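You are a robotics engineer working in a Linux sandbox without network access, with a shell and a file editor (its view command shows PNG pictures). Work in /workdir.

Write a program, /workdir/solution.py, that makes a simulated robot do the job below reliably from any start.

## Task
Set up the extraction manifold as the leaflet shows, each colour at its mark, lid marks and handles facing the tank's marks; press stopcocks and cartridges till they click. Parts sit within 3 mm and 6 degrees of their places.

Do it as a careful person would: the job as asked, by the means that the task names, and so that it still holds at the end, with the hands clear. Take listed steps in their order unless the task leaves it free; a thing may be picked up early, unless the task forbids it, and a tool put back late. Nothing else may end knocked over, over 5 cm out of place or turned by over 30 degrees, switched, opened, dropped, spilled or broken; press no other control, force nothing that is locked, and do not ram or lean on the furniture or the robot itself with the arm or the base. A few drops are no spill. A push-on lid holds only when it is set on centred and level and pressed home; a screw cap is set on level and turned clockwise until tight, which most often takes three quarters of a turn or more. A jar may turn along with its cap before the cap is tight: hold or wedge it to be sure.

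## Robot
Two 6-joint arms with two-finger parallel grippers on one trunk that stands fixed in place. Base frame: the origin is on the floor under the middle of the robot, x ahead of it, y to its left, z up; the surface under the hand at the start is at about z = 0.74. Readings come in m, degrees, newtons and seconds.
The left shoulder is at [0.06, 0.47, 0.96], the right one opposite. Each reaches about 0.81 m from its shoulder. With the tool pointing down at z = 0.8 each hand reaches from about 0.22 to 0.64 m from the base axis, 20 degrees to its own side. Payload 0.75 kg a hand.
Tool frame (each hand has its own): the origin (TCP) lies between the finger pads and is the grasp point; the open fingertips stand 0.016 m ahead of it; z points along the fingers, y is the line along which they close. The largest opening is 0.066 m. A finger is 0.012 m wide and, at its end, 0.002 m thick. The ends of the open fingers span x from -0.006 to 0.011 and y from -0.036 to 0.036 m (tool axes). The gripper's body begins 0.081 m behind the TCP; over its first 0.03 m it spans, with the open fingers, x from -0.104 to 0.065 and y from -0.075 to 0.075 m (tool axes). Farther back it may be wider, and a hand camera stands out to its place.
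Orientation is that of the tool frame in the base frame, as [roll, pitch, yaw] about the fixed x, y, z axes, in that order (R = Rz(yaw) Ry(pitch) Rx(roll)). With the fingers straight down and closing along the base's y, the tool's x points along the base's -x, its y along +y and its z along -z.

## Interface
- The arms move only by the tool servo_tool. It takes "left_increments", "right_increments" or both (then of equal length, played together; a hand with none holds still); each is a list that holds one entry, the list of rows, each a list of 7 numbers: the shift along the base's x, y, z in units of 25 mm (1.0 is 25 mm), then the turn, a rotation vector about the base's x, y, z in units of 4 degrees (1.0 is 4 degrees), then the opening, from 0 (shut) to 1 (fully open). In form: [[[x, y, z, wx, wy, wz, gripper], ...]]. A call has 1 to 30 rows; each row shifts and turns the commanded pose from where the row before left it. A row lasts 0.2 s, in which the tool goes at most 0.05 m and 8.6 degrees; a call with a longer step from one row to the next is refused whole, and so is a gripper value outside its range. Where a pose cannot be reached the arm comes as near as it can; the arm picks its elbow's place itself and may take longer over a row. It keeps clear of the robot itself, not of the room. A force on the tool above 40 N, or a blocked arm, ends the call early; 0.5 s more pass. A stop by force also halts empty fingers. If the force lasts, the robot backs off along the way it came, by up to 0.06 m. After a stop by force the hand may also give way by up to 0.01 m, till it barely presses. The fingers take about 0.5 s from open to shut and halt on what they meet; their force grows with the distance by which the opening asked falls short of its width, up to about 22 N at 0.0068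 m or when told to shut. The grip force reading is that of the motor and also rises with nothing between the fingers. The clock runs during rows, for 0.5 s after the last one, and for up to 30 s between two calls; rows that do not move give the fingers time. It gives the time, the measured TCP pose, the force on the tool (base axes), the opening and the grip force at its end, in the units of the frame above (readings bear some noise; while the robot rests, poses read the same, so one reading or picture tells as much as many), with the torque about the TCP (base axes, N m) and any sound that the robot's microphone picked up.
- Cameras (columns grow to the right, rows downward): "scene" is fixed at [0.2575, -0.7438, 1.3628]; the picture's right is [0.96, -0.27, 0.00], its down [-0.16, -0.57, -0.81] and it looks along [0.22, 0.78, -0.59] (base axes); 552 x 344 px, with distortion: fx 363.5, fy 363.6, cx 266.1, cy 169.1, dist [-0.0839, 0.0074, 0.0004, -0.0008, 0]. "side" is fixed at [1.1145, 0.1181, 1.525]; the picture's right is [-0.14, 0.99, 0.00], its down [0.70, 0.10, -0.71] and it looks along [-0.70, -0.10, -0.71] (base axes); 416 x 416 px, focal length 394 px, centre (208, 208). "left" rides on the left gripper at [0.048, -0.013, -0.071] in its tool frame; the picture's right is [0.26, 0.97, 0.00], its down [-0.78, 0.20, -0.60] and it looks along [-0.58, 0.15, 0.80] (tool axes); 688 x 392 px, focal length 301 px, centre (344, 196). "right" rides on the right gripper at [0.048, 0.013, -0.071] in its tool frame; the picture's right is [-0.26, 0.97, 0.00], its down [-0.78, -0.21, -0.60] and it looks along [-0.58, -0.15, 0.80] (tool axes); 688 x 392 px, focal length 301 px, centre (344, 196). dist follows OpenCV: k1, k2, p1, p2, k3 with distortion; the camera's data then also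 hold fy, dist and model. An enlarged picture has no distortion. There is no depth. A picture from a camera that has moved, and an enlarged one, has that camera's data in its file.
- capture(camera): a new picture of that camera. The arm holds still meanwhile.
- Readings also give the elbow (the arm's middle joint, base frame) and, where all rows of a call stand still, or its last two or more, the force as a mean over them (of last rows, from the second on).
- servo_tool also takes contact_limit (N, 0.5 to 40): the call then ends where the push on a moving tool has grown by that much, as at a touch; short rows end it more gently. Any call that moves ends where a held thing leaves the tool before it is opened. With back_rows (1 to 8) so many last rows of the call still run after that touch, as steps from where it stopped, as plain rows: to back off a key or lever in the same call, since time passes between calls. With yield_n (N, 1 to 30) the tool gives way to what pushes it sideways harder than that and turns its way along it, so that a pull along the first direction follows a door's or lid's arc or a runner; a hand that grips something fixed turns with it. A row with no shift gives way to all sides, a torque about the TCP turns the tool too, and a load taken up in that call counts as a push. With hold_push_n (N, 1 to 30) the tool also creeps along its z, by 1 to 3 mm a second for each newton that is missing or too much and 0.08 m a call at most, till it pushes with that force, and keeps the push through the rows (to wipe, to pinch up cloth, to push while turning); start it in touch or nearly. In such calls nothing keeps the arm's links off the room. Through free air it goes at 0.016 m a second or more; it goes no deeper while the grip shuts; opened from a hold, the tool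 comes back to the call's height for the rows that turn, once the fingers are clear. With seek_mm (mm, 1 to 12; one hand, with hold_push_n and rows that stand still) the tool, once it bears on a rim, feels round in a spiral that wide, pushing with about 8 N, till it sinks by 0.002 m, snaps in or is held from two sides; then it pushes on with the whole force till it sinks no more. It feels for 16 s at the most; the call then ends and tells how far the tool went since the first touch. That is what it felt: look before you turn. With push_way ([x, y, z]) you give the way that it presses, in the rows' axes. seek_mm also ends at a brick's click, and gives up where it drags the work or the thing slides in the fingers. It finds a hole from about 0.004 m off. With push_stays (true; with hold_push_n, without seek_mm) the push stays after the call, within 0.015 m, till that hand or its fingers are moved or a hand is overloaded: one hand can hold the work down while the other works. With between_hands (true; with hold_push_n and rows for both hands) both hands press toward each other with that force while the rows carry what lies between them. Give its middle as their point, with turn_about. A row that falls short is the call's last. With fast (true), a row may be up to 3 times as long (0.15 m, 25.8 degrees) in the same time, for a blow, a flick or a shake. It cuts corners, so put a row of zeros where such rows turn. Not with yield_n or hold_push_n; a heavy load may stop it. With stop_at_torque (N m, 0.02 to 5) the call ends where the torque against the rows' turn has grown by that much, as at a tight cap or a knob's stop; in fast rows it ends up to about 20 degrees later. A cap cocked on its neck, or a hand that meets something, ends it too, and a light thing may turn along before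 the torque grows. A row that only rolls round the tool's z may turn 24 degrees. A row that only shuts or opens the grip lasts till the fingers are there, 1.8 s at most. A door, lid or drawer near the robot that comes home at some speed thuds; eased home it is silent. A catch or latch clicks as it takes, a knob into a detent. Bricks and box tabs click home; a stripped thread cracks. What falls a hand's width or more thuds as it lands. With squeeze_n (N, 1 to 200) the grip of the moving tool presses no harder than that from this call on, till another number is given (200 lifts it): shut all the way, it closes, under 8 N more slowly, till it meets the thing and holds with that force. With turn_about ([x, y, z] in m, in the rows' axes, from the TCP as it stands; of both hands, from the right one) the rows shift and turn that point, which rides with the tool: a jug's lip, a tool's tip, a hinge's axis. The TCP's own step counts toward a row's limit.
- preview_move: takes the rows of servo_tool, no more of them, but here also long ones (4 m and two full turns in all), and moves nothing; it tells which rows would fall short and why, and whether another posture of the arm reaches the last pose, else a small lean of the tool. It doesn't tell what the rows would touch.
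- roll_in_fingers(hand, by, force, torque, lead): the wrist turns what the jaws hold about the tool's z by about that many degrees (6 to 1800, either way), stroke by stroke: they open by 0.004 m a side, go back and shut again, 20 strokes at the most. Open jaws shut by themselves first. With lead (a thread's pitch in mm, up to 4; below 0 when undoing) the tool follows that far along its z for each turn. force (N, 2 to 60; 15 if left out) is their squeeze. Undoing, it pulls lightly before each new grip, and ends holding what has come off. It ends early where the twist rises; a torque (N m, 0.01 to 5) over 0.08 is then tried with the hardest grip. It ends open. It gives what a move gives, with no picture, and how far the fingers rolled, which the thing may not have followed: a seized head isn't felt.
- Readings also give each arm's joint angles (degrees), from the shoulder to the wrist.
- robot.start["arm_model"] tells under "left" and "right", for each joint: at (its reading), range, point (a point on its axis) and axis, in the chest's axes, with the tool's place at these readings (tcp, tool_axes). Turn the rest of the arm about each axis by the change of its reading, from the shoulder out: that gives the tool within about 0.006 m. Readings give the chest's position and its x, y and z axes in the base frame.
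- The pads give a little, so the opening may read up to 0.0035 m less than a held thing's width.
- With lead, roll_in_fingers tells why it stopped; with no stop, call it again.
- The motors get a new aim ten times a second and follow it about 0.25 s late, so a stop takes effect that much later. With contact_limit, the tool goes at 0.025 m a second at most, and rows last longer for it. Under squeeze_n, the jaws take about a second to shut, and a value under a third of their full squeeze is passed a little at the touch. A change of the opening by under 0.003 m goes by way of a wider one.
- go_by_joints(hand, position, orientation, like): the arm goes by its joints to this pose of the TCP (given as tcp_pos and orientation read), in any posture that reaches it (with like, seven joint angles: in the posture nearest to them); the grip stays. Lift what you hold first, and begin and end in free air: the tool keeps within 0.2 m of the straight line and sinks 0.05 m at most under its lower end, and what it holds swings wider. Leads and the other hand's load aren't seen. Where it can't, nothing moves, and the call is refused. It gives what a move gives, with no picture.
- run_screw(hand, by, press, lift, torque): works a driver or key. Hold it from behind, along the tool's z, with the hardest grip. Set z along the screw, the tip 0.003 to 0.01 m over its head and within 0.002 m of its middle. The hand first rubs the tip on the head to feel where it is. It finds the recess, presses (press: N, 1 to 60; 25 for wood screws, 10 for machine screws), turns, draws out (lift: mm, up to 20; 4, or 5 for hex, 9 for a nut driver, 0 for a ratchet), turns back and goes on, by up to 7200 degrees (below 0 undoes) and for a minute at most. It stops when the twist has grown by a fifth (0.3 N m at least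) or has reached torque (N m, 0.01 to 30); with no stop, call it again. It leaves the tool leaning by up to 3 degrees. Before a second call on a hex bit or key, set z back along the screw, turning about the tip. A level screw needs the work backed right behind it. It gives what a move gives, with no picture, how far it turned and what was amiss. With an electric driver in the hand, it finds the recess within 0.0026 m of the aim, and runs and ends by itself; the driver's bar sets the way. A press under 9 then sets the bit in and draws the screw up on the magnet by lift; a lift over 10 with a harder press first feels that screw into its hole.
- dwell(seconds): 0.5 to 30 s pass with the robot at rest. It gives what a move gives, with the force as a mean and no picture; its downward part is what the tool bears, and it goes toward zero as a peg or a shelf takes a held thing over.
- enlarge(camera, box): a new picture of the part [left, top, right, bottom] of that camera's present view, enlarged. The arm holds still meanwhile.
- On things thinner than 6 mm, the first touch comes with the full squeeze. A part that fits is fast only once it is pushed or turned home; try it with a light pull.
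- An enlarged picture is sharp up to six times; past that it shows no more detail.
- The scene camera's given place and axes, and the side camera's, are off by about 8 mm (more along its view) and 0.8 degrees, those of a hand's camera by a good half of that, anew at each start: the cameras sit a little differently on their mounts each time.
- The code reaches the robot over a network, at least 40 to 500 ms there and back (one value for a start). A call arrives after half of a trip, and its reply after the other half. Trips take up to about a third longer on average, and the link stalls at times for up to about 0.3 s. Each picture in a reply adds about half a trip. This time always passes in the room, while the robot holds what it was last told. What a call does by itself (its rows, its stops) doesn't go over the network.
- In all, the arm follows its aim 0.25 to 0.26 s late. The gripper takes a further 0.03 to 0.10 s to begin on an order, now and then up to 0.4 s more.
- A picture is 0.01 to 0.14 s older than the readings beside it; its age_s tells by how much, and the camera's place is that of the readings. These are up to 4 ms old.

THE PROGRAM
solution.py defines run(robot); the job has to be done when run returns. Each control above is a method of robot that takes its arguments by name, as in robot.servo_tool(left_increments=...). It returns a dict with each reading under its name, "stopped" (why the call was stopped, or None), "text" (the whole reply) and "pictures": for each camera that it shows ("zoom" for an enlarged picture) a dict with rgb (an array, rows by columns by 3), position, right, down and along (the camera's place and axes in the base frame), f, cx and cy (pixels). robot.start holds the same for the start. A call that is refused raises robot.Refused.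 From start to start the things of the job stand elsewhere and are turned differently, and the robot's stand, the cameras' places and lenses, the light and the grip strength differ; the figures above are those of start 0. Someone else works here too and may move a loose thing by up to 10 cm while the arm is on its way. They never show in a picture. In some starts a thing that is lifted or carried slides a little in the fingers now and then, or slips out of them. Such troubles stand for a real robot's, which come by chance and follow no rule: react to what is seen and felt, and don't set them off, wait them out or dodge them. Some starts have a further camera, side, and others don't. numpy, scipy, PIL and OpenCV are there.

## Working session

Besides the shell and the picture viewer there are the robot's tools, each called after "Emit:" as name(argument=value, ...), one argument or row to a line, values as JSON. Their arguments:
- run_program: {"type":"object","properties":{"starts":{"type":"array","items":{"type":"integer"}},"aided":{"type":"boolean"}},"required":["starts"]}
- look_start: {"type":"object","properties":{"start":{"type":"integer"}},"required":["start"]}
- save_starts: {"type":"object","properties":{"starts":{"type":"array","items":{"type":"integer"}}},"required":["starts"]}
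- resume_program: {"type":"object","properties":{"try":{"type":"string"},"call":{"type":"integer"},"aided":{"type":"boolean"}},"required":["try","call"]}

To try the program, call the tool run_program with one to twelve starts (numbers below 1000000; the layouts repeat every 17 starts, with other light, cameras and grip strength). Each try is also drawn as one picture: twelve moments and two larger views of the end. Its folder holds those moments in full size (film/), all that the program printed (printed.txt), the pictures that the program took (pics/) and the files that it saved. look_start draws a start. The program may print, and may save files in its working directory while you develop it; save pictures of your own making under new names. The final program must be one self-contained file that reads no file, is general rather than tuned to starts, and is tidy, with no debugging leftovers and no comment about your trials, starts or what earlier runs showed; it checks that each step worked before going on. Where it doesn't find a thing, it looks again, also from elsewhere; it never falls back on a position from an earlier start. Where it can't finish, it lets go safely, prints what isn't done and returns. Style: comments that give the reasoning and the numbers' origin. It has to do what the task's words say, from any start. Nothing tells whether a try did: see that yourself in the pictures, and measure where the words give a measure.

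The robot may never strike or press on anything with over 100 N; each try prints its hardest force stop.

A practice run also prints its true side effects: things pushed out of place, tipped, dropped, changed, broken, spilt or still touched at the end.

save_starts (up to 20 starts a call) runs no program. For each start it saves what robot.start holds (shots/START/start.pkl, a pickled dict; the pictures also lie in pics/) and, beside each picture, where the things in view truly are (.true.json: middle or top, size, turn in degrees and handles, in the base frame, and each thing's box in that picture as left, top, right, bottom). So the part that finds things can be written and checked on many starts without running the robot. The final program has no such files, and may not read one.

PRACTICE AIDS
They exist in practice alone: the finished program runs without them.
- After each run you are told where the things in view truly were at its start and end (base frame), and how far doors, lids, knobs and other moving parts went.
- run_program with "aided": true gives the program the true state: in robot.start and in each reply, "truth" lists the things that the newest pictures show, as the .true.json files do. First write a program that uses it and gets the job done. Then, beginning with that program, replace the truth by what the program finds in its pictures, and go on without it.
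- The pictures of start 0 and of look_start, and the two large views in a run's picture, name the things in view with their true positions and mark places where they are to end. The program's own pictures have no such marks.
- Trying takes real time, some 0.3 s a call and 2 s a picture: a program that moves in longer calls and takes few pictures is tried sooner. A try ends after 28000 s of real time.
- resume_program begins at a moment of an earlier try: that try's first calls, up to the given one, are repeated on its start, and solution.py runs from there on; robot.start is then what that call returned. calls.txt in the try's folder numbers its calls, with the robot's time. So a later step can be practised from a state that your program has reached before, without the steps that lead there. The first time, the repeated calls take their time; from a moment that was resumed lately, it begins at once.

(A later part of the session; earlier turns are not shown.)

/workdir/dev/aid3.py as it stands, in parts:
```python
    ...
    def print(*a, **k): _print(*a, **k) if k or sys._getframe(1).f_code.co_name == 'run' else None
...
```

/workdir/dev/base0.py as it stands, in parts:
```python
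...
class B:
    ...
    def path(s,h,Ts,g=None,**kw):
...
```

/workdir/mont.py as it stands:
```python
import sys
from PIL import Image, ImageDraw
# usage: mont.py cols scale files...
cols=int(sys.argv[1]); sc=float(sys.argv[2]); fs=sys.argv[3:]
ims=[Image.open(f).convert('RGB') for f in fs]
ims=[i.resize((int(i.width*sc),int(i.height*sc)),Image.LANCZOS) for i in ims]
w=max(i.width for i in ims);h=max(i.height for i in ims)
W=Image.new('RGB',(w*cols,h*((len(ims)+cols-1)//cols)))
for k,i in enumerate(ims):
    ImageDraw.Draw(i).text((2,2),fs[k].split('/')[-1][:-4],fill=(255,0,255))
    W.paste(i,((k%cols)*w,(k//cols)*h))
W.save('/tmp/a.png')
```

Emit:
run_program(
  starts=[136,137,138,139,140,141,142,143,144,145],
)

```text
start 136: the program ran to its end; ended at 1406 s after 739 calls; force stops 0; side effects: none; picture: runs/032_start136/film.png
truly, at the start (base frame, m): glass manifold tank middle [0.476, 0.067, 0.795], turned 7.0 degrees; white tube rack middle [0.509, 0.307, 0.793], turned -90.0 degrees; manifold lid middle [0.607, 0.3, 0.768], turned -90.0 degrees; red collection tube middle [0.45, 0.274, 0.789], turned -90.0 degrees; yellow collection tube middle [0.45, 0.378, 0.789], turned -90.0 degrees; green collection tube middle [0.45, 0.222, 0.789], turned -90.0 degrees; blue collection tube middle [0.45, 0.326, 0.789], turned -90.0 degrees; red stopcock middle [0.699, -0.186, 0.75], turned 176.0 degrees; red extraction cartridge middle [0.529, -0.052, 0.749], turned -178.0 degrees; yellow stopcock middle [0.381, -0.149, 0.75], turned -25.0 degrees; yellow extraction cartridge middle [0.485, -0.076, 0.749], turned -47.0 degrees; green stopcock middle [0.692, -0.292, 0.75], turned 136.0 degrees; green extraction cartridge middle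 [0.684, -0.257, 0.749], turned -88.0 degrees; blue stopcock middle [0.43, -0.364, 0.75], turned 57.0 degrees; blue extraction cartridge middle [0.62, -0.134, 0.749], turned -179.0 degrees; manifold tube board middle [0.525, 0.3, 0.756], turned -90.0 degrees
truly, at the end (base frame, m): glass manifold tank middle [0.476, 0.067, 0.795], turned 8.0 degrees; white tube rack middle [0.46, 0.065, 0.801], turned -172.0 degrees; manifold lid middle [0.461, 0.065, 0.848], turned 8.0 degrees; red collection tube middle [0.401, 0.057, 0.801], turned -128.0 degrees; yellow collection tube middle [0.441, 0.062, 0.801], turned -138.0 degrees; green collection tube middle [0.48, 0.068, 0.801], turned -143.0 degrees; blue collection tube middle [0.519, 0.074, 0.801], turned -139.0 degrees; red stopcock middle [0.402, 0.053, 0.877], turned 6.0 degrees; red extraction cartridge middle [0.401, 0.057, 0.921], turned -159.0 degrees; yellow stopcock middle [0.441, 0.059, 0.877], turned 6.0 degrees; yellow extraction cartridge middle [0.441, 0.062, 0.921], turned -174.0 degrees; green stopcock middle [0.481, 0.064, 0.877], turned 6.0 degrees; green extraction cartridge middle [0.481, 0.068, 0.921], turned -174.0 degrees; blue stopcock middle [0.521, 0.07, 0.877], turned 10.0 degrees; blue extraction cartridge middle [0.52, 0.073, 0.921], turned 112.0 degrees; manifold cartridge board middle [0.539, -0.347, 0.759], turned -89.0 degrees
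The manifold is set up.

start 137: the program ran to its end; ended at 1589 s after 852 calls; force stops 0; side effects: none; picture: runs/032_start137/film.png
truly, at the start (base frame, m): glass manifold tank middle [0.475, -0.016, 0.795], turned -77.0 degrees; white tube rack middle [0.425, 0.3, 0.793], turned -90.0 degrees; manifold lid middle [0.507, 0.3, 0.768], turned -90.0 degrees; red collection tube middle [0.35, 0.274, 0.789], turned -90.0 degrees; yellow collection tube middle [0.35, 0.378, 0.789], turned -90.0 degrees; green collection tube middle [0.35, 0.222, 0.789], turned -90.0 degrees; blue collection tube middle [0.35, 0.326, 0.789], turned -90.0 degrees; red stopcock middle [0.298, -0.365, 0.75], turned -105.0 degrees; red extraction cartridge middle [0.55, -0.309, 0.749], turned 164.0 degrees; yellow stopcock middle [0.612, -0.103, 0.75], turned 145.0 degrees; yellow extraction cartridge middle [0.496, -0.404, 0.756], turned -162.0 degrees; green stopcock middle [0.454, -0.275, 0.757], turned 96.0 degrees; green extraction cartridge middle [0.319, -0.083, 0.749], turned 146.0 degrees; blue stopcock middle [0.26, -0.333, 0.75], turned -126.0 degrees; blue extraction cartridge middle [0.339, 0.014, 0.749], turned -162.0 degrees; manifold tube board middle [0.425, 0.3, 0.756], turned -90.0 degrees
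truly, at the end (base frame, m): glass manifold tank middle [0.475, -0.016, 0.795], turned -77.0 degrees; white tube rack middle [0.471, 0.0, 0.801], turned -77.0 degrees; manifold lid middle [0.471, -0.002, 0.848], turned -77.0 degrees; red collection tube middle [0.457, 0.058, 0.801], turned -65.0 degrees; yellow collection tube middle [0.466, 0.019, 0.801], turned -107.0 degrees; blue collection tube middle [0.484, -0.058, 0.801], turned 146.0 degrees; red stopcock middle [0.454, 0.056, 0.877], turned -76.0 degrees; red extraction cartridge middle [0.457, 0.057, 0.921], turned -71.0 degrees; yellow stopcock middle [0.463, 0.017, 0.877], turned -76.0 degrees; yellow extraction cartridge middle [0.466, 0.018, 0.921], turned 5.0 degrees; green stopcock middle [0.472, -0.022, 0.877], turned -77.0 degrees; green extraction cartridge middle [0.475, -0.021, 0.921], turned 85.0 degrees; blue stopcock middle [0.481, -0.061, 0.877], turned -77.0 degrees; blue extraction cartridge middle [0.485, -0.06, 0.921], turned 29.0 degrees; manifold cartridge board middle [0.427, -0.315, 0.759], turned -95.0 degrees; manifold tube board middle [0.425, 0.3, 0.756], turned -90.0 degrees
green stopcock: the green stopcock has popped
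blue cartridge: the blue cartridge is not where it was thought to be
The manifold is set up.

start 138: the program ran to its end; ended at 1625 s after 786 calls; force stops 0; side effects: none; picture: runs/032_start138/film.png
truly, at the start (base frame, m): glass manifold tank middle [0.51, -0.06, 0.795], turned -94.0 degrees; white tube rack middle [0.326, 0.319, 0.79], turned -86.0 degrees; manifold lid middle [0.557, 0.25, 0.768], turned -90.0 degrees; red collection tube middle [0.4, 0.224, 0.789], turned -90.0 degrees; yellow collection tube middle [0.4, 0.328, 0.789], turned -90.0 degrees; green collection tube middle [0.4, 0.172, 0.789], turned -90.0 degrees; blue collection tube middle [0.4, 0.276, 0.789], turned -90.0 degrees; red stopcock middle [0.297, -0.219, 0.75], turned -119.0 degrees; red extraction cartridge middle [0.607, -0.314, 0.749], turned -1.0 degrees; yellow stopcock middle [0.419, -0.061, 0.75], turned 61.0 degrees; yellow extraction cartridge middle [0.49, -0.267, 0.757], turned 126.0 degrees; green stopcock middle [0.295, -0.36, 0.75], turned -62.0 degrees; green extraction cartridge middle [0.582, -0.361, 0.752], turned -92.0 degrees; blue stopcock middle [0.603, -0.041, 0.75], turned -159.0 degrees; blue extraction cartridge middle [0.326, -0.299, 0.749], turned 45.0 degrees; manifold tube board middle [0.475, 0.25, 0.756], turned -90.0 degrees
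truly, at the end (base frame, m): glass manifold tank middle [0.477, -0.051, 0.795], turned -116.0 degrees; white tube rack middle [0.483, -0.035, 0.801], turned 64.0 degrees; manifold lid middle [0.483, -0.037, 0.848], turned -116.0 degrees; red collection tube middle [0.509, 0.019, 0.801], turned -68.0 degrees; yellow collection tube middle [0.491, -0.017, 0.801], turned -22.0 degrees; green collection tube middle [0.473, -0.054, 0.801], turned -179.0 degrees; blue collection tube middle [0.458, -0.089, 0.801], turned 178.0 degrees; red stopcock middle [0.506, 0.018, 0.877], turned -115.0 degrees; red extraction cartridge middle [0.51, 0.017, 0.921], turned 142.0 degrees; yellow stopcock middle [0.489, -0.018, 0.877], turned -114.0 degrees; yellow extraction cartridge middle [0.492, -0.019, 0.921], turned 90.0 degrees; green stopcock middle [0.471, -0.054, 0.877], turned -115.0 degrees; green extraction cartridge middle [0.475, -0.055, 0.921], turned 121.0 degrees; blue stopcock middle [0.454, -0.09, 0.877], turned -117.0 degrees; blue extraction cartridge middle [0.457, -0.092, 0.921], turned 58.0 degrees; manifold cartridge board middle [0.476, -0.352, 0.759], turned -92.0 degrees
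blue tube: the right hand is blocked
lid: the lid is not where it was thought to be
The manifold is set up.

start 139: the program ran to its end; ended at 1544 s after 760 calls; force stops 0; side effects: none; picture: runs/032_start139/film.png
truly, at the start (base frame, m): glass manifold tank middle [0.57, -0.05, 0.795], turned -90.0 degrees; white tube rack middle [0.449, 0.02, 0.789], turned -79.0 degrees; manifold lid middle [0.607, 0.25, 0.768], turned -90.0 degrees; red collection tube middle [0.45, 0.224, 0.789], turned -90.0 degrees; yellow collection tube middle [0.45, 0.328, 0.789], turned -90.0 degrees; green collection tube middle [0.45, 0.172, 0.789], turned -90.0 degrees; blue collection tube middle [0.45, 0.276, 0.789], turned -90.0 degrees; red stopcock middle [0.52, -0.48, 0.75], turned -11.0 degrees; red extraction cartridge middle [0.69, -0.156, 0.749], turned -166.0 degrees; yellow stopcock middle [0.568, -0.507, 0.75], turned -51.0 degrees; yellow extraction cartridge middle [0.407, -0.305, 0.749], turned -133.0 degrees; green stopcock middle [0.639, -0.453, 0.75], turned -90.0 degrees; green extraction cartridge middle [0.606, -0.249, 0.756], turned 27.0 degrees; blue stopcock middle [0.628, -0.388, 0.747], turned 138.0 degrees; blue extraction cartridge middle [0.426, -0.438, 0.749], turned -169.0 degrees; manifold cartridge board middle [0.525, -0.36, 0.759], turned -90.0 degrees
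truly, at the end (base frame, m): glass manifold tank middle [0.548, -0.031, 0.795], turned -92.0 degrees; white tube rack middle [0.548, -0.016, 0.801], turned -93.0 degrees; manifold lid middle [0.548, -0.016, 0.848], turned -92.0 degrees; red collection tube middle [0.552, 0.044, 0.801], turned -73.0 degrees; yellow collection tube middle [0.55, 0.004, 0.801], turned 151.0 degrees; green collection tube middle [0.547, -0.036, 0.801], turned -156.0 degrees; blue collection tube middle [0.546, -0.076, 0.801], turned -156.0 degrees; red stopcock middle [0.546, 0.044, 0.877], turned -91.0 degrees; red extraction cartridge middle [0.549, 0.044, 0.921], turned 150.0 degrees; yellow stopcock middle [0.545, 0.004, 0.877], turned -91.0 degrees; yellow extraction cartridge middle [0.548, 0.004, 0.921], turned 124.0 degrees; green stopcock middle [0.543, -0.035, 0.877], turned -92.0 degrees; green extraction cartridge middle [0.547, -0.036, 0.921], turned 83.0 degrees; blue stopcock middle [0.542, -0.075, 0.877], turned -91.0 degrees; blue extraction cartridge middle [0.546, -0.076, 0.921], turned -153.0 degrees; manifold cartridge board middle [0.525, -0.36, 0.759], turned -90.0 degrees
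The manifold is set up.

start 140: the program ran to its end; ended at 1482 s after 798 calls; force stops 0; side effects: none; picture: runs/032_start140/film.png
truly, at the start (base frame, m): glass manifold tank middle [0.439, 0.084, 0.795], turned 6.0 degrees; white tube rack middle [0.337, 0.35, 0.791], turned 92.0 degrees; manifold lid middle [0.557, 0.35, 0.768], turned -90.0 degrees; red collection tube middle [0.4, 0.324, 0.789], turned -90.0 degrees; yellow collection tube middle [0.4, 0.428, 0.789], turned -90.0 degrees; green collection tube middle [0.4, 0.272, 0.789], turned -90.0 degrees; blue collection tube middle [0.4, 0.376, 0.789], turned -90.0 degrees; red stopcock middle [0.499, -0.038, 0.75], turned -33.0 degrees; red extraction cartridge middle [0.537, -0.389, 0.749], turned -104.0 degrees; yellow stopcock middle [0.637, -0.114, 0.75], turned 15.0 degrees; yellow extraction cartridge middle [0.426, -0.1, 0.749], turned 29.0 degrees; green stopcock middle [0.391, -0.389, 0.75], turned 119.0 degrees; green extraction cartridge middle [0.464, -0.388, 0.753], turned -179.0 degrees; blue stopcock middle [0.566, -0.207, 0.75], turned -84.0 degrees; blue extraction cartridge middle [0.37, -0.202, 0.752], turned 134.0 degrees; manifold cartridge board middle [0.475, -0.26, 0.759], turned -90.0 degrees
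truly, at the end (base frame, m): glass manifold tank middle [0.439, 0.084, 0.795], turned 6.0 degrees; white tube rack middle [0.423, 0.083, 0.801], turned 5.0 degrees; manifold lid middle [0.422, 0.081, 0.848], turned 6.0 degrees; red collection tube middle [0.363, 0.077, 0.801], turned -144.0 degrees; yellow collection tube middle [0.402, 0.082, 0.801], turned -159.0 degrees; green collection tube middle [0.443, 0.085, 0.801], turned -132.0 degrees; blue collection tube middle [0.483, 0.089, 0.801], turned -142.0 degrees; red stopcock middle [0.363, 0.072, 0.877], turned 6.0 degrees; red extraction cartridge middle [0.363, 0.076, 0.921], turned 90.0 degrees; yellow stopcock middle [0.403, 0.076, 0.877], turned 7.0 degrees; yellow extraction cartridge middle [0.403, 0.08, 0.921], turned -161.0 degrees; green stopcock middle [0.443, 0.08, 0.877], turned 7.0 degrees; green extraction cartridge middle [0.442, 0.083, 0.921], turned 175.0 degrees; blue stopcock middle [0.482, 0.084, 0.877], turned 5.0 degrees; blue extraction cartridge middle [0.482, 0.087, 0.921], turned -174.0 degrees; manifold tube board middle [0.475, 0.35, 0.756], turned -90.0 degrees
The manifold is set up.

start 141: the program ran to its end; ended at 1477 s after 747 calls; force stops 0; side effects: none; picture: runs/032_start141/film.png
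truly, at the start (base frame, m): glass manifold tank middle [0.586, 0.041, 0.795], turned -97.0 degrees; white tube rack middle [0.525, 0.35, 0.793], turned -90.0 degrees; manifold lid middle [0.607, 0.35, 0.768], turned -90.0 degrees; red collection tube middle [0.45, 0.324, 0.789], turned -90.0 degrees; yellow collection tube middle [0.45, 0.428, 0.789], turned -90.0 degrees; green collection tube middle [0.45, 0.272, 0.789], turned -90.0 degrees; blue collection tube middle [0.45, 0.376, 0.789], turned -90.0 degrees; red stopcock middle [0.623, -0.385, 0.75], turned -129.0 degrees; red extraction cartridge middle [0.644, -0.291, 0.749], turned 96.0 degrees; yellow stopcock middle [0.62, -0.223, 0.751], turned -59.0 degrees; yellow extraction cartridge middle [0.628, -0.144, 0.749], turned 43.0 degrees; green stopcock middle [0.408, -0.043, 0.75], turned -161.0 degrees; green extraction cartridge middle [0.631, -0.329, 0.752], turned -118.0 degrees; blue stopcock middle [0.363, -0.328, 0.75], turned -39.0 degrees; blue extraction cartridge middle [0.455, -0.104, 0.749], turned -64.0 degrees; manifold cartridge board middle [0.521, -0.258, 0.759], turned -90.0 degrees
truly, at the end (base frame, m): glass manifold tank middle [0.587, 0.041, 0.795], turned -97.0 degrees; white tube rack middle [0.588, 0.057, 0.801], turned -98.0 degrees; manifold lid middle [0.588, 0.056, 0.848], turned -97.0 degrees; red collection tube middle [0.597, 0.115, 0.801], turned -53.0 degrees; yellow collection tube middle [0.591, 0.076, 0.801], turned -164.0 degrees; green collection tube middle [0.585, 0.036, 0.801], turned 16.0 degrees; blue collection tube middle [0.58, -0.002, 0.801], turned -6.0 degrees; red stopcock middle [0.592, 0.116, 0.877], turned -97.0 degrees; red extraction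 cartridge middle [0.596, 0.116, 0.921], turned -34.0 degrees; yellow stopcock middle [0.587, 0.077, 0.877], turned -97.0 degrees; yellow extraction cartridge middle [0.591, 0.076, 0.921], turned -53.0 degrees; green stopcock middle [0.582, 0.037, 0.877], turned -99.0 degrees; green extraction cartridge middle [0.585, 0.037, 0.921], turned 146.0 degrees; blue stopcock middle [0.577, -0.003, 0.877], turned -97.0 degrees; blue extraction cartridge middle [0.58, -0.003, 0.921], turned 175.0 degrees; manifold tube board middle [0.525, 0.35, 0.756], turned -90.0 degrees
lid: the left arm was stopped: stopped in row 8 (left hand): the held thing left the tool; the commanded pose is now the measured one
yellow stopcock: the left arm does not reach
The manifold is set up.

start 142: the program ran to its end; ended at 1331 s after 709 calls; force stops 0; side effects: none; picture: runs/032_start142/film.png
truly, at the start (base frame, m): glass manifold tank middle [0.436, 0.009, 0.795], turned -13.0 degrees; white tube rack middle [0.425, 0.3, 0.793], turned -90.0 degrees; manifold lid middle [0.507, 0.3, 0.768], turned -90.0 degrees; red collection tube middle [0.35, 0.274, 0.789], turned -90.0 degrees; yellow collection tube middle [0.35, 0.378, 0.789], turned -90.0 degrees; green collection tube middle [0.35, 0.222, 0.789], turned -90.0 degrees; blue collection tube middle [0.35, 0.326, 0.789], turned -90.0 degrees; red stopcock middle [0.303, -0.198, 0.75], turned 0.0 degrees; red extraction cartridge middle [0.529, -0.335, 0.749], turned -13.0 degrees; yellow stopcock middle [0.296, -0.401, 0.75], turned -113.0 degrees; yellow extraction cartridge middle [0.357, -0.154, 0.749], turned 21.0 degrees; green stopcock middle [0.53, -0.094, 0.75], turned -158.0 degrees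; green extraction cartridge middle [0.596, -0.145, 0.749], turned -4.0 degrees; blue stopcock middle [0.546, -0.203, 0.75], turned 110.0 degrees; blue extraction cartridge middle [0.484, -0.458, 0.749], turned -20.0 degrees; manifold tube board middle [0.425, 0.3, 0.756], turned -90.0 degrees
truly, at the end (base frame, m): glass manifold tank middle [0.436, 0.009, 0.795], turned -13.0 degrees; white tube rack middle [0.421, 0.012, 0.801], turned 167.0 degrees; manifold lid middle [0.421, 0.012, 0.848], turned -13.0 degrees; red collection tube middle [0.362, 0.026, 0.801], turned -150.0 degrees; yellow collection tube middle [0.402, 0.018, 0.801], turned -161.0 degrees; green collection tube middle [0.44, 0.009, 0.801], turned -132.0 degrees; blue collection tube middle [0.479, 0.0, 0.801], turned -178.0 degrees; red stopcock middle [0.362, 0.022, 0.877], turned -13.0 degrees; red extraction cartridge middle [0.363, 0.025, 0.921], turned 94.0 degrees; yellow stopcock middle [0.401, 0.013, 0.877], turned -14.0 degrees; yellow extraction cartridge middle [0.402, 0.016, 0.921], turned -149.0 degrees; green stopcock middle [0.44, 0.004, 0.877], turned -12.0 degrees; green extraction cartridge middle [0.441, 0.007, 0.921], turned 166.0 degrees; blue stopcock middle [0.479, -0.006, 0.877], turned -12.0 degrees; blue extraction cartridge middle [0.479, -0.002, 0.921], turned 161.0 degrees; manifold cartridge board middle [0.425, -0.31, 0.759], turned -90.0 degrees
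The manifold is set up.

start 143: the program ran to its end; ended at 1492 s after 808 calls; force stops 0; side effects: none; picture: runs/032_start143/film.png
truly, at the start (base frame, m): glass manifold tank middle [0.411, -0.06, 0.795], turned -88.0 degrees; white tube rack middle [0.445, 0.311, 0.793], turned -91.0 degrees; manifold lid middle [0.557, 0.25, 0.768], turned -90.0 degrees; red collection tube middle [0.4, 0.224, 0.789], turned -90.0 degrees; yellow collection tube middle [0.4, 0.328, 0.789], turned -90.0 degrees; green collection tube middle [0.4, 0.172, 0.789], turned -90.0 degrees; blue collection tube middle [0.4, 0.276, 0.789], turned -90.0 degrees; red stopcock middle [0.342, -0.322, 0.75], turned 109.0 degrees; red extraction cartridge middle [0.641, -0.366, 0.749], turned -155.0 degrees; yellow stopcock middle [0.47, -0.22, 0.75], turned -105.0 degrees; yellow extraction cartridge middle [0.308, -0.238, 0.749], turned 126.0 degrees; green stopcock middle [0.534, -0.257, 0.75], turned -8.0 degrees; green extraction cartridge middle [0.342, -0.45, 0.749], turned -61.0 degrees; blue stopcock middle [0.517, -0.033, 0.75], turned 47.0 degrees; blue extraction cartridge middle [0.37, -0.293, 0.749], turned -6.0 degrees; manifold tube board middle [0.475, 0.25, 0.756], turned -90.0 degrees
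truly, at the end (base frame, m): glass manifold tank middle [0.411, -0.06, 0.795], turned -87.0 degrees; white tube rack middle [0.41, -0.044, 0.801], turned -87.0 degrees; manifold lid middle [0.41, -0.044, 0.848], turned -88.0 degrees; red collection tube middle [0.408, 0.015, 0.801], turned -77.0 degrees; yellow collection tube middle [0.409, -0.025, 0.801], turned -45.0 degrees; green collection tube middle [0.411, -0.064, 0.801], turned -159.0 degrees; blue collection tube middle [0.413, -0.104, 0.801], turned -68.0 degrees; red stopcock middle [0.404, 0.015, 0.877], turned -86.0 degrees; red extraction cartridge middle [0.408, 0.016, 0.921], turned -154.0 degrees; yellow stopcock middle [0.405, -0.024, 0.877], turned -90.0 degrees; yellow extraction cartridge middle [0.409, -0.024, 0.921], turned 88.0 degrees; green stopcock middle [0.407, -0.064, 0.877], turned -87.0 degrees; green extraction cartridge middle [0.411, -0.064, 0.921], turned 74.0 degrees; blue stopcock middle [0.409, -0.104, 0.877], turned -88.0 degrees; blue extraction cartridge middle [0.412, -0.105, 0.921], turned 106.0 degrees; manifold cartridge board middle [0.492, -0.4, 0.759], turned -87.0 degrees
rack: the left arm was stopped: stopped in row 11 (left hand): the held thing left the tool; the commanded pose is now the measured one
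rack: there is no way to take the rack to its place
rack: the rack is not where it was thought to be
The manifold is set up.

start 144: the program ran to its end; ended at 1314 s after 716 calls; force stops 0; side effects: none; picture: runs/032_start144/film.png
truly, at the start (base frame, m): glass manifold tank middle [0.429, -0.098, 0.795], turned -21.0 degrees; white tube rack middle [0.475, 0.25, 0.793], turned -90.0 degrees; manifold lid middle [0.557, 0.25, 0.768], turned -90.0 degrees; red collection tube middle [0.4, 0.224, 0.789], turned -90.0 degrees; yellow collection tube middle [0.4, 0.328, 0.789], turned -90.0 degrees; green collection tube middle [0.4, 0.172, 0.789], turned -90.0 degrees; blue collection tube middle [0.4, 0.276, 0.789], turned -90.0 degrees; red stopcock middle [0.458, -0.493, 0.75], turned 104.0 degrees; red extraction cartridge middle [0.492, -0.408, 0.757], turned 16.0 degrees; yellow stopcock middle [0.405, -0.386, 0.757], turned 144.0 degrees; yellow extraction cartridge middle [0.59, -0.28, 0.749], turned -155.0 degrees; green stopcock middle [0.491, -0.512, 0.75], turned -25.0 degrees; green extraction cartridge middle [0.621, -0.32, 0.749], turned 105.0 degrees; blue stopcock middle [0.377, -0.439, 0.75], turned 146.0 degrees; blue extraction cartridge middle [0.327, -0.238, 0.749], turned 6.0 degrees; manifold cartridge board middle [0.475, -0.36, 0.759], turned -90.0 degrees
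truly, at the end (base frame, m): glass manifold tank middle [0.429, -0.098, 0.795], turned -21.0 degrees; white tube rack middle [0.413, -0.092, 0.801], turned -22.0 degrees; manifold lid middle [0.413, -0.093, 0.848], turned -21.0 degrees; red collection tube middle [0.356, -0.07, 0.801], turned -122.0 degrees; yellow collection tube middle [0.395, -0.085, 0.801], turned -92.0 degrees; green collection tube middle [0.43, -0.1, 0.801], turned -86.0 degrees; blue collection tube middle [0.469, -0.115, 0.801], turned -99.0 degrees; red stopcock middle [0.356, -0.074, 0.877], turned -21.0 degrees; red extraction cartridge middle [0.357, -0.071, 0.921], turned 39.0 degrees; yellow stopcock middle [0.393, -0.089, 0.877], turned -22.0 degrees; yellow extraction cartridge middle [0.395, -0.085, 0.921], turned -140.0 degrees; green stopcock middle [0.43, -0.103, 0.877], turned -22.0 degrees; green extraction cartridge middle [0.432, -0.1, 0.921], turned -158.0 degrees; blue stopcock middle [0.468, -0.118, 0.877], turned -21.0 degrees; blue extraction cartridge middle [0.469, -0.114, 0.921], turned 142.0 degrees; manifold cartridge board middle [0.475, -0.36, 0.759], turned -90.0 degrees
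The manifold is set up.

start 145: the program ran to its end; ended at 1767 s after 849 calls; force stops 0; side effects: none; picture: runs/032_start145/film.png
truly, at the start (base frame, m): glass manifold tank middle [0.528, 0.039, 0.795], turned -84.0 degrees; white tube rack middle [0.381, 0.076, 0.785], turned 69.0 degrees; manifold lid middle [0.557, 0.35, 0.768], turned -90.0 degrees; red collection tube middle [0.4, 0.324, 0.789], turned -90.0 degrees; yellow collection tube middle [0.4, 0.428, 0.789], turned -90.0 degrees; green collection tube middle [0.4, 0.272, 0.789], turned -90.0 degrees; blue collection tube middle [0.4, 0.376, 0.789], turned -90.0 degrees; red stopcock middle [0.523, -0.138, 0.749], turned -70.0 degrees; red extraction cartridge middle [0.307, -0.146, 0.749], turned 101.0 degrees; yellow stopcock middle [0.482, -0.188, 0.757], turned -29.0 degrees; yellow extraction cartridge middle [0.409, -0.423, 0.749], turned -122.0 degrees; green stopcock middle [0.58, -0.21, 0.75], turned 180.0 degrees; green extraction cartridge middle [0.34, -0.278, 0.749], turned -133.0 degrees; blue stopcock middle [0.361, -0.326, 0.75], turned 139.0 degrees; blue extraction cartridge middle [0.358, -0.128, 0.749], turned 41.0 degrees; manifold cartridge board middle [0.475, -0.26, 0.759], turned -90.0 degrees
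truly, at the end (base frame, m): glass manifold tank middle [0.508, 0.057, 0.795], turned -82.0 degrees; white tube rack middle [0.505, 0.072, 0.801], turned 99.0 degrees; manifold lid middle [0.506, 0.072, 0.848], turned -82.0 degrees; red collection tube middle [0.496, 0.131, 0.801], turned -75.0 degrees; yellow collection tube middle [0.502, 0.092, 0.801], turned -77.0 degrees; green collection tube middle [0.508, 0.053, 0.801], turned -61.0 degrees; blue collection tube middle [0.513, 0.013, 0.801], turned -38.0 degrees; red stopcock middle [0.494, 0.131, 0.877], turned -83.0 degrees; red extraction cartridge middle [0.497, 0.131, 0.921], turned 161.0 degrees; yellow stopcock middle [0.499, 0.091, 0.877], turned -82.0 degrees; yellow extraction cartridge middle [0.503, 0.092, 0.921], turned -66.0 degrees; green stopcock middle [0.505, 0.052, 0.877], turned -80.0 degrees; green extraction cartridge middle [0.508, 0.052, 0.921], turned -38.0 degrees; blue stopcock middle [0.51, 0.012, 0.877], turned -81.0 degrees; blue extraction cartridge middle [0.514, 0.013, 0.921], turned -106.0 degrees; manifold tube board middle [0.475, 0.35, 0.756], turned -90.0 degrees
red stopcock: the right hand is blocked
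The manifold is set up.
```

```bash
cd /workdir; ls runs/032_start137 runs/032_start137/film; ls runs/032_start137/pics | tail -8; cat runs/032_start137/printed.txt | cut -c1-300 | tail; grep -rl "truly, at the end" runs/032_start137 | head
```

```text
runs/032_start137:
calls.txt
film
film.png
pics
printed.txt
solution.py

runs/032_start137/film:
00_0s.png
01_54s.png
02_97s.png
03_174s.png
04_246s.png
05_384s.png
06_530s.png
07_776s.png
08_912s.png
09_1133s.png
10_1329s.png
11_1589s.png
908_zoom.json
908_zoom.png
909_zoom.json
909_zoom.png
911_zoom.json
911_zoom.png
912_zoom.json
912_zoom.png
green stopcock: the green stopcock has popped
blue cartridge: the blue cartridge is not where it was thought to be
The manifold is set up.
```

View /workdir/runs/032_start137/film.png

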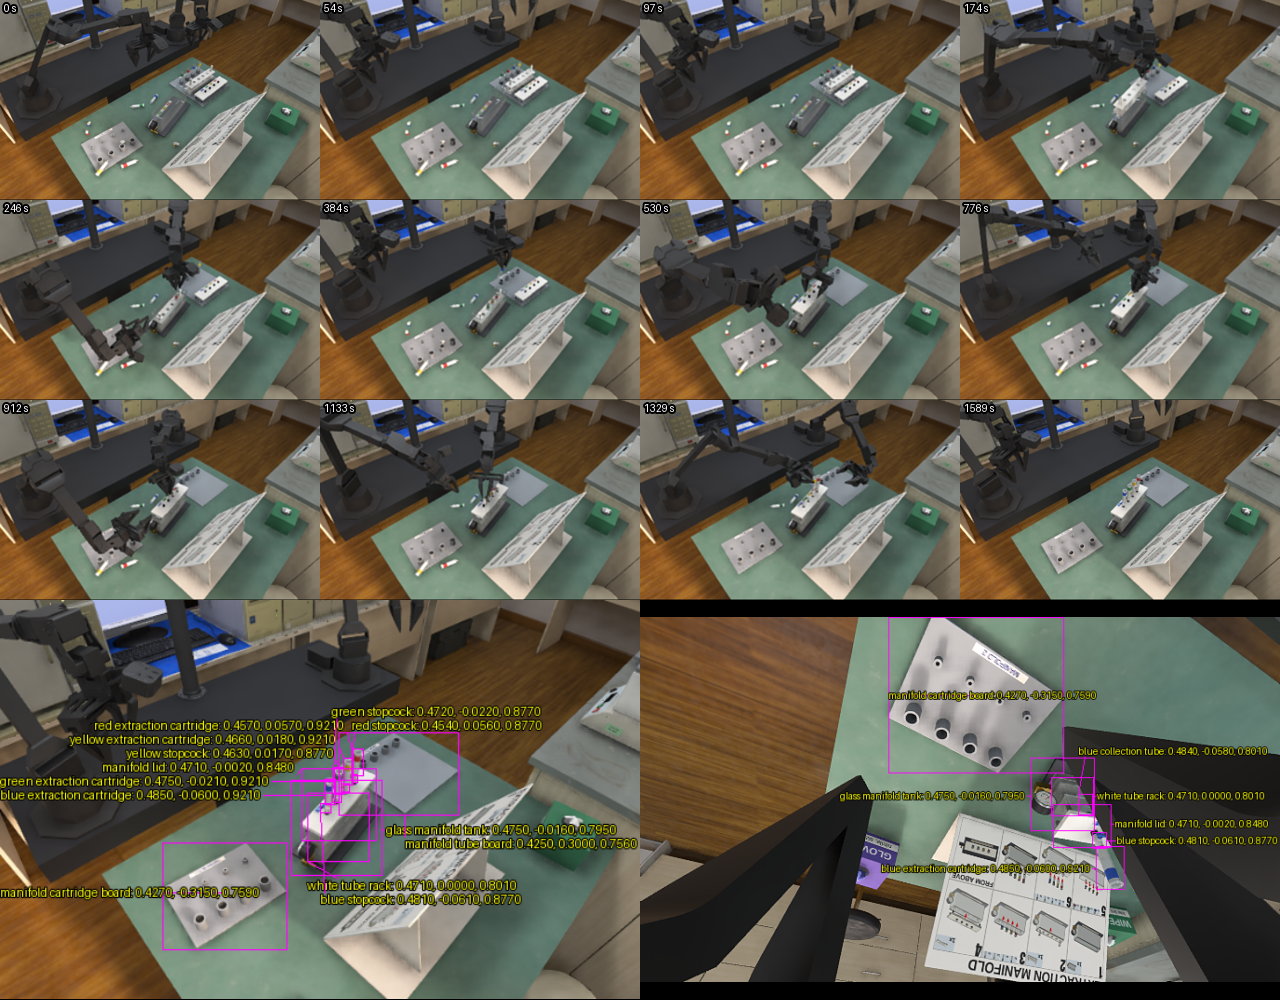

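```bash
cd /workdir; cat > /tmp/meas.py <<'EOF'
import numpy as np
D={
136:[(.476,.067,8),(.46,.065,-172),(.461,.065,8),[(.401,.057),(.441,.062),(.48,.068),(.519,.074)],[(.402,.053,6),(.441,.059,6),(.481,.064,6),(.521,.07,10)],[(.401,.057),(.441,.062),(.481,.068),(.52,.073)]],
137:[(.475,-.016,-77),(.471,0,-77),(.471,-.002,-77),[(.457,.058),(.466,.019),(np.nan,np.nan),(.484,-.058)],[(.454,.056,-76),(.463,.017,-76),(.472,-.022,-77),(.481,-.061,-77)],[(.457,.057),(.466,.018),(.475,-.021),(.485,-.06)]],
138:[(.477,-.051,-116),(.483,-.035,64),(.483,-.037,-116),[(.509,.019),(.491,-.017),(.473,-.054),(.458,-.089)],[(.506,.018,-115),(.489,-.018,-114),(.471,-.054,-115),(.454,-.09,-117)],[(.51,.017),(.492,-.019),(.475,-.055),(.457,-.092)]],
139:[(.548,-.031,-92),(.548,-.016,-93),(.548,-.016,-92),[(.552,.044),(.55,.004),(.547,-.036),(.546,-.076)],[(.546,.044,-91),(.545,.004,-91),(.543,-.035,-92),(.542,-.075,-91)],[(.549,.044),(.548,.004),(.547,-.036),(.546,-.076)]],
140:[(.439,.084,6),(.423,.083,5),(.422,.081,6),[(.363,.077),(.402,.082),(.443,.085),(.483,.089)],[(.363,.072,6),(.403,.076,7),(.443,.08,7),(.482,.084,5)],[(.363,.076),(.403,.08),(.442,.083),(.482,.087)]],
141:[(.587,.041,-97),(.588,.057,-98),(.588,.056,-97),[(.597,.115),(.591,.076),(.585,.036),(.58,-.002)],[(.592,.116,-97),(.587,.077,-97),(.582,.037,-99),(.577,-.003,-97)],[(.596,.116),(.591,.076),(.585,.037),(.58,-.003)]],
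142:[(.436,.009,-13),(.421,.012,167),(.421,.012,-13),[(.362,.026),(.402,.018),(.44,.009),(.479,0)],[(.362,.022,-13),(.401,.013,-14),(.44,.004,-12),(.479,-.006,-12)],[(.363,.025),(.402,.016),(.441,.007),(.479,-.002)]],
143:[(.411,-.06,-87),(.41,-.044,-87),(.41,-.044,-88),[(.408,.015),(.409,-.025),(.411,-.064),(.413,-.104)],[(.404,.015,-86),(.405,-.024,-90),(.407,-.064,-87),(.409,-.104,-88)],[(.408,.016),(.409,-.024),(.411,-.064),(.412,-.105)]],
144:[(.429,-.098,-21),(.413,-.092,-22),(.413,-.093,-21),[(.356,-.07),(.395,-.085),(.43,-.1),(.469,-.115)],[(.356,-.074,-21),(.393,-.089,-22),(.43,-.103,-22),(.468,-.118,-21)],[(.357,-.071),(.395,-.085),(.432,-.1),(.469,-.114)]],
145:[(.508,.057,-82),(.505,.072,99),(.506,.072,-82),[(.496,.131),(.502,.092),(.508,.053),(.513,.013)],[(.494,.131,-83),(.499,.091,-82),(.505,.052,-80),(.51,.012,-81)],[(.497,.131),(.503,.092),(.508,.052),(.514,.013)]],
}
for s,(t,r,l,tu,st,ca) in D.items():
    a=np.radians(t[2]);R=np.array([[np.cos(a),-np.sin(a)],[np.sin(a),np.cos(a)]]);o=np.array(t[:2])-R[:,0]*.016
    f=lambda p,x=0,y=0:np.linalg.norm((np.array(p[:2])-o)@R*1000-[x,y])
    X=[-60,-20,20,60]
    print(s,'rack %.1f lid %.1f/%d'%(f(r),f(l),l[2]-t[2]),'tubes',[round(float(f(p,x)),1) for p,x in zip(tu,X)],'cocks',[round(float(f(p,x,-3.6)),1) for p,x in zip(st,X)],[p[2]-t[2] for p in st],'cart',[round(float(f(p,x)),1) for p,x in zip(ca,X)])
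EOF
python3 /tmp/meas.py; awk '{print}' runs/032_start137/calls.txt | sed -n '215,290p' | cut -c1-90 | grep -v servo | head -50
```

```text
136 rack 0.3 lid 0.9/0 tubes [0.6, 0.6, 0.4, 1.0] cocks [0.8, 0.6, 0.5, 1.0] [-2, -2, -2, 2] cart [0.6, 0.6, 1.1, 0.4]
137 rack 0.6 lid 1.6/0 tubes [0.9, 0.9, nan, 1.3] cocks [1.3, 1.3, 1.4, 1.4] [1, 1, 0, 0] cart [1.4, 1.4, 1.4, 1.1]
138 rack 1.9 lid 1.1/0 tubes [2.1, 2.4, 2.3, 1.6] cocks [1.4, 1.1, 1.4, 1.1] [1, 2, 1, -1] cart [0.4, 0.9, 0.5, 1.6]
139 rack 1.1 lid 1.1/0 tubes [1.7, 1.2, 1.3, 1.1] cocks [1.5, 1.3, 1.3, 0.9] [1, 1, 0, 1] cart [1.9, 1.6, 1.3, 1.1]
140 rack 0.7 lid 1.7/0 tubes [1.0, 2.1, 0.6, 0.5] cocks [0.9, 0.9, 0.9, 1.5] [0, 1, 1, -1] cart [0.4, 0.3, 1.7, 1.8]
141 rack 1.0 lid 1.3/0 tubes [1.6, 0.8, 1.8, 1.8] cocks [1.1, 0.8, 1.0, 1.3] [0, 0, -2, 0] cart [0.5, 0.8, 1.5, 1.7]
142 rack 0.8 lid 0.8/0 tubes [0.1, 1.4, 0.9, 0.9] cocks [1.0, 1.1, 1.1, 1.8] [0, -1, 1, 1] cart [1.5, 1.5, 1.6, 1.1]
143 rack 0.2 lid 0.2/-1 tubes [1.3, 1.0, 0.2, 0.3] cocks [0.9, 0.6, 0.6, 0.7] [1, -3, 0, -1] cart [1.0, 0.1, 0.2, 1.7]
144 rack 1.1 lid 1.3/0 tubes [2.2, 0.4, 2.8, 1.6] cocks [0.8, 1.2, 1.5, 1.2] [0, -1, -1, 0] cart [1.1, 0.4, 0.9, 1.1]
145 rack 1.1 lid 0.9/0 tubes [1.9, 1.2, 0.6, 1.2] cocks [0.8, 1.2, 0.5, 1.1] [-1, 0, 2, 1] cart [1.3, 0.6, 1.2, 0.4]
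215 359.5 s enlarge
216 359.7 s enlarge
218 364.7 s capture
220 371.0 s enlarge
225 379.3 s enlarge
226 379.6 s capture
230 392.6 s enlarge
231 392.7 s enlarge
233 396.7 s enlarge
234 396.9 s enlarge
244 413.3 s enlarge
245 413.5 s enlarge
248 421.9 s enlarge
249 422.0 s enlarge
252 429.4 s enlarge
264 452.2 s enlarge
265 452.4 s enlarge
268 460.3 s enlarge
282 486.1 s enlarge
283 486.3 s enlarge
285 491.2 s capture
287 495.1 s enlarge
```

```bash
cd /workdir; python3 - <<'EOF'
import glob,os
fs=sorted(glob.glob('runs/032_start137/pics/*.png'))
print([os.path.basename(f)[:-4] for f in fs if 235<=int(os.path.basename(f).split('_')[0])<=310])
EOF
```

```text
['236_zoom', '237_zoom', '249_zoom', '250_zoom', '253_right', '255_zoom', '260_zoom', '261_right', '266_zoom', '267_zoom', '269_zoom', '270_zoom', '281_zoom', '282_zoom', '285_zoom', '286_zoom', '290_zoom', '303_zoom', '304_zoom', '307_zoom']
```

```bash
cd /workdir; rm -f /tmp/a.png; P=runs/032_start137/pics; python3 mont.py 2 0.9 $P/281_zoom.png $P/282_zoom.png $P/303_zoom.png $P/304_zoom.png
```

```text
(no output)
```

View /tmp/a.png

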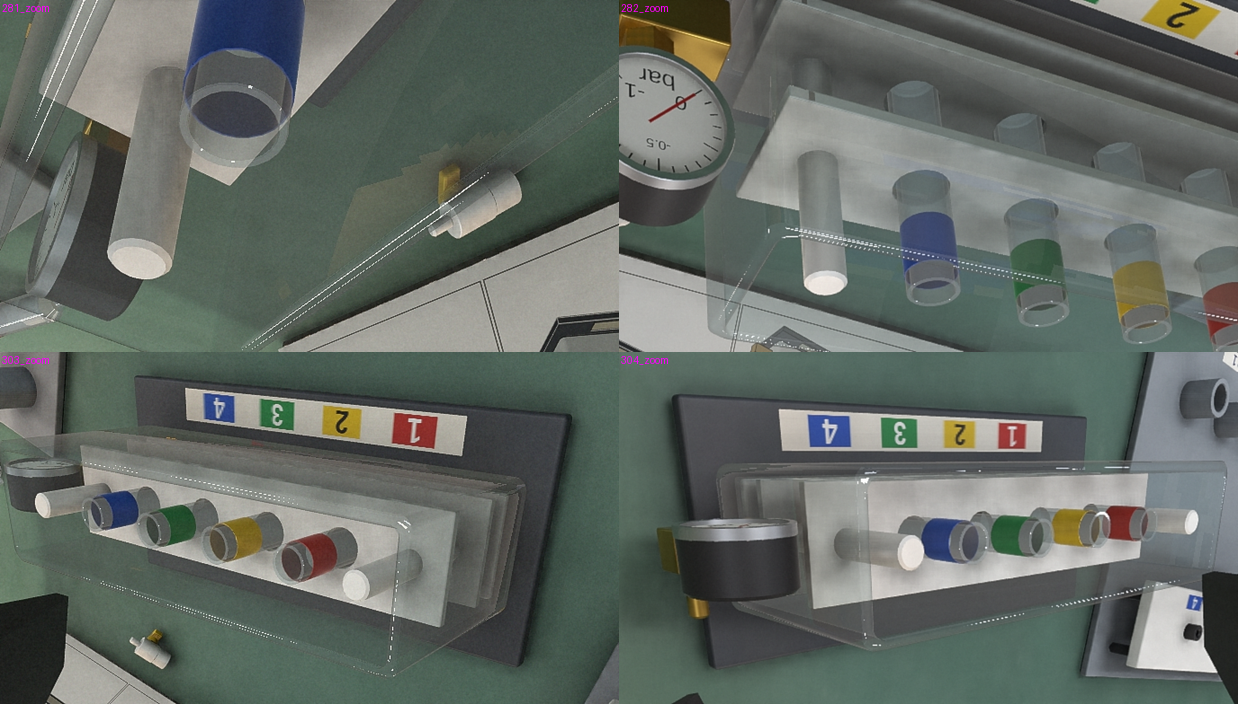

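View /workdir/runs/032_start143/film.png

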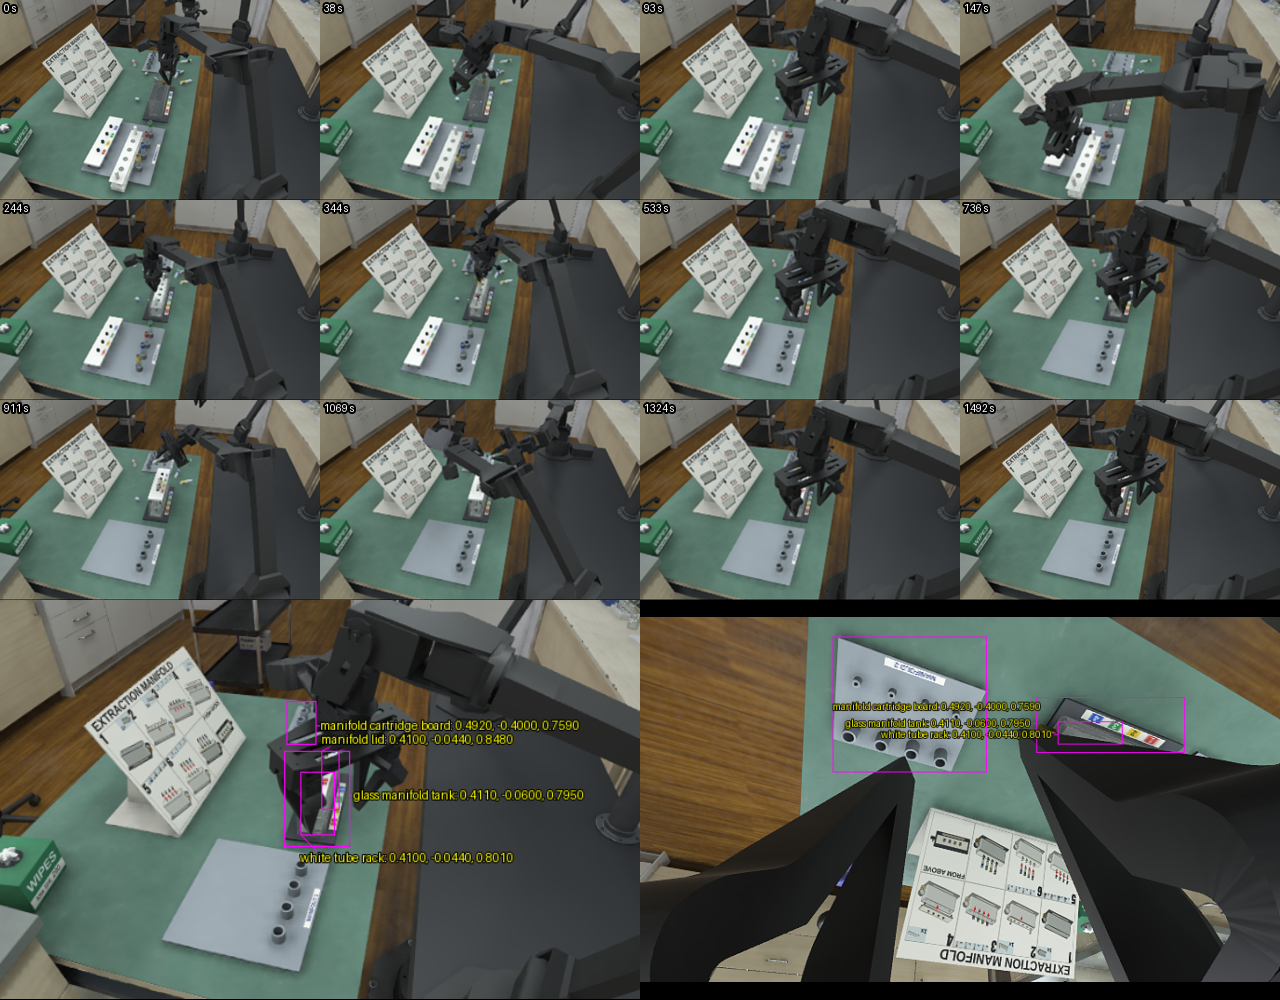

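View /workdir/runs/032_start141/film.png

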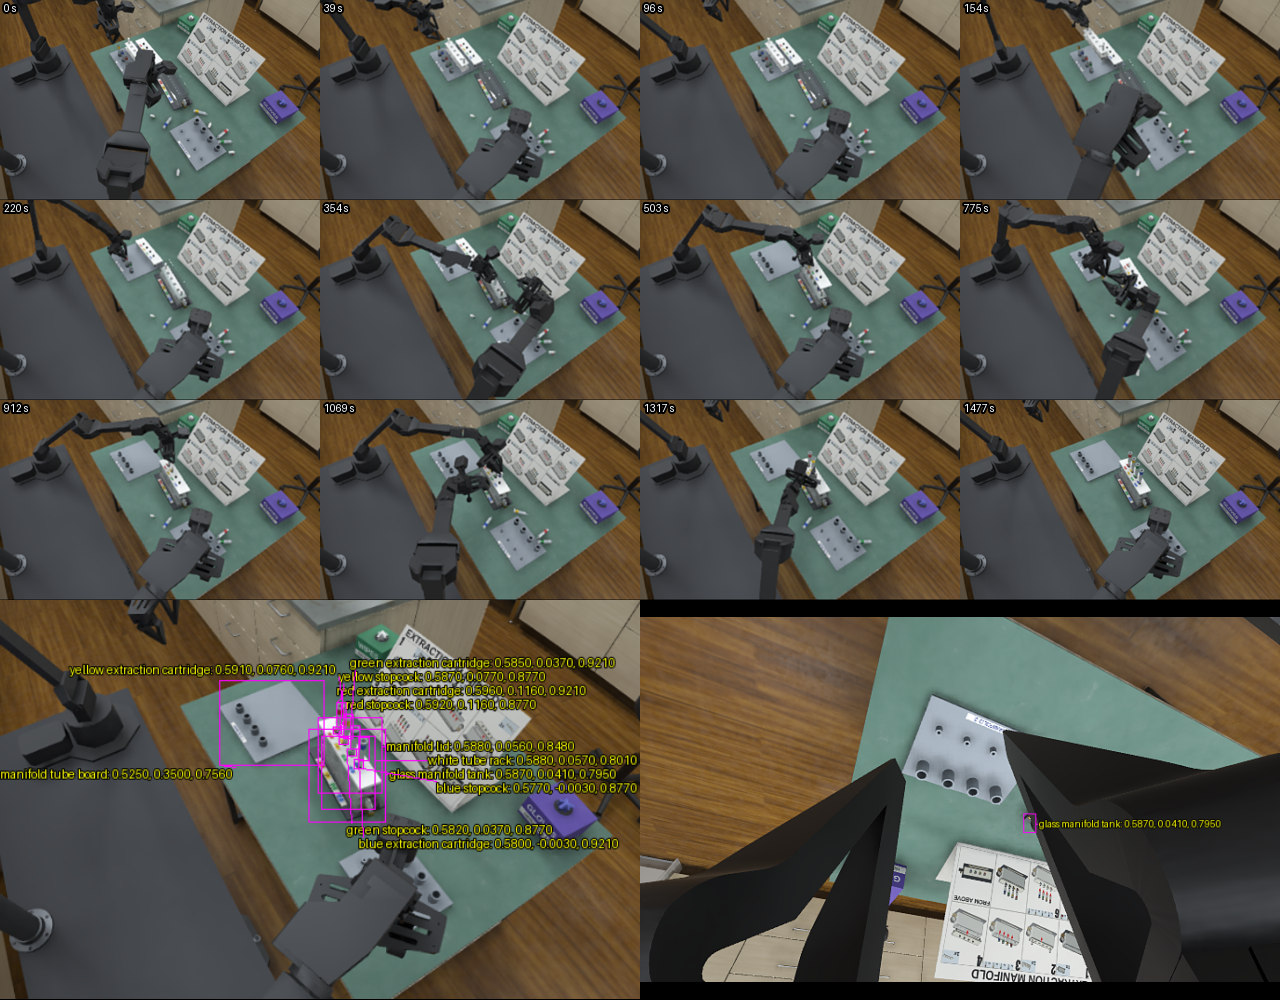

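```bash
cd /workdir; cmp solution.py runs/032_start141/solution.py && echo same; grep -n -i "trial\|\bstarts\b\|start [0-9]\|earlier\|debug\|todo\|truth\|open(\|pickle\|imwrite\|\.save\|np\.load\|\bruns\b\|practice" solution.py; echo ---; grep -n "print(" solution.py; echo ---; sed -n 1,32p solution.py; python3 -m pyflakes solution.py 2>/dev/null | head
```

```text
same
1838:        starts = self.holds(part)
1840:            plans = [Plan(self.seat_for(holder, part)[1] - 1, holder, starts[holder])]
1844:        for handovers, (arm, start) in itertools.product((1, 2), starts.items()):
---
2741:                print(f"{part.name}: {trouble}")
2771:                print(f"rack: {trouble}")
2810:        print(f"Stopped: {trouble!r}")
2816:    print("Not done: " + "; ".join(undone) if undone else "The manifold is set up.")
---
"""Set up the extraction manifold: rack, tubes, lid, stopcocks and cartridges, in the leaflet's order.

The arms are soft and their readings are off by more than the parts' play, so all goes by the hands' cameras:

1. Both hands look round the bench. Models of the things are laid on the pictures' edges; that finds the
   things and calibrates the arms (Finder).
2. For each part a grasp is chosen with which it can be taken and seated, passing it from hand to hand or
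   laying it down on the way where needed (Planner, Handler).
3. Over its seat, both cameras measure the part against what it goes into. The filled rack is centred in the
   tank; stopcocks and cartridges are pressed till their clicks are heard, and the handles are turned to the
   marks (Fitter, Centrer, Plugger).
4. Every step is checked by eye, ear or the grip's width. What has slipped or been moved is sought anew (Job).
"""
import collections
import contextlib
import functools
import itertools

import cv2
import numpy as np
from scipy.linalg import block_diag
from scipy.spatial.transform import Rotation

DEG = np.pi / 180
MM = 1e-3
UP = np.array([0.0, 0.0, 1.0])


# ------------------------------------------------------------------------------------------
# Rigid poses: 4 x 4 matrices in metres. Most helpers also take stacks of them.
# ------------------------------------------------------------------------------------------
```

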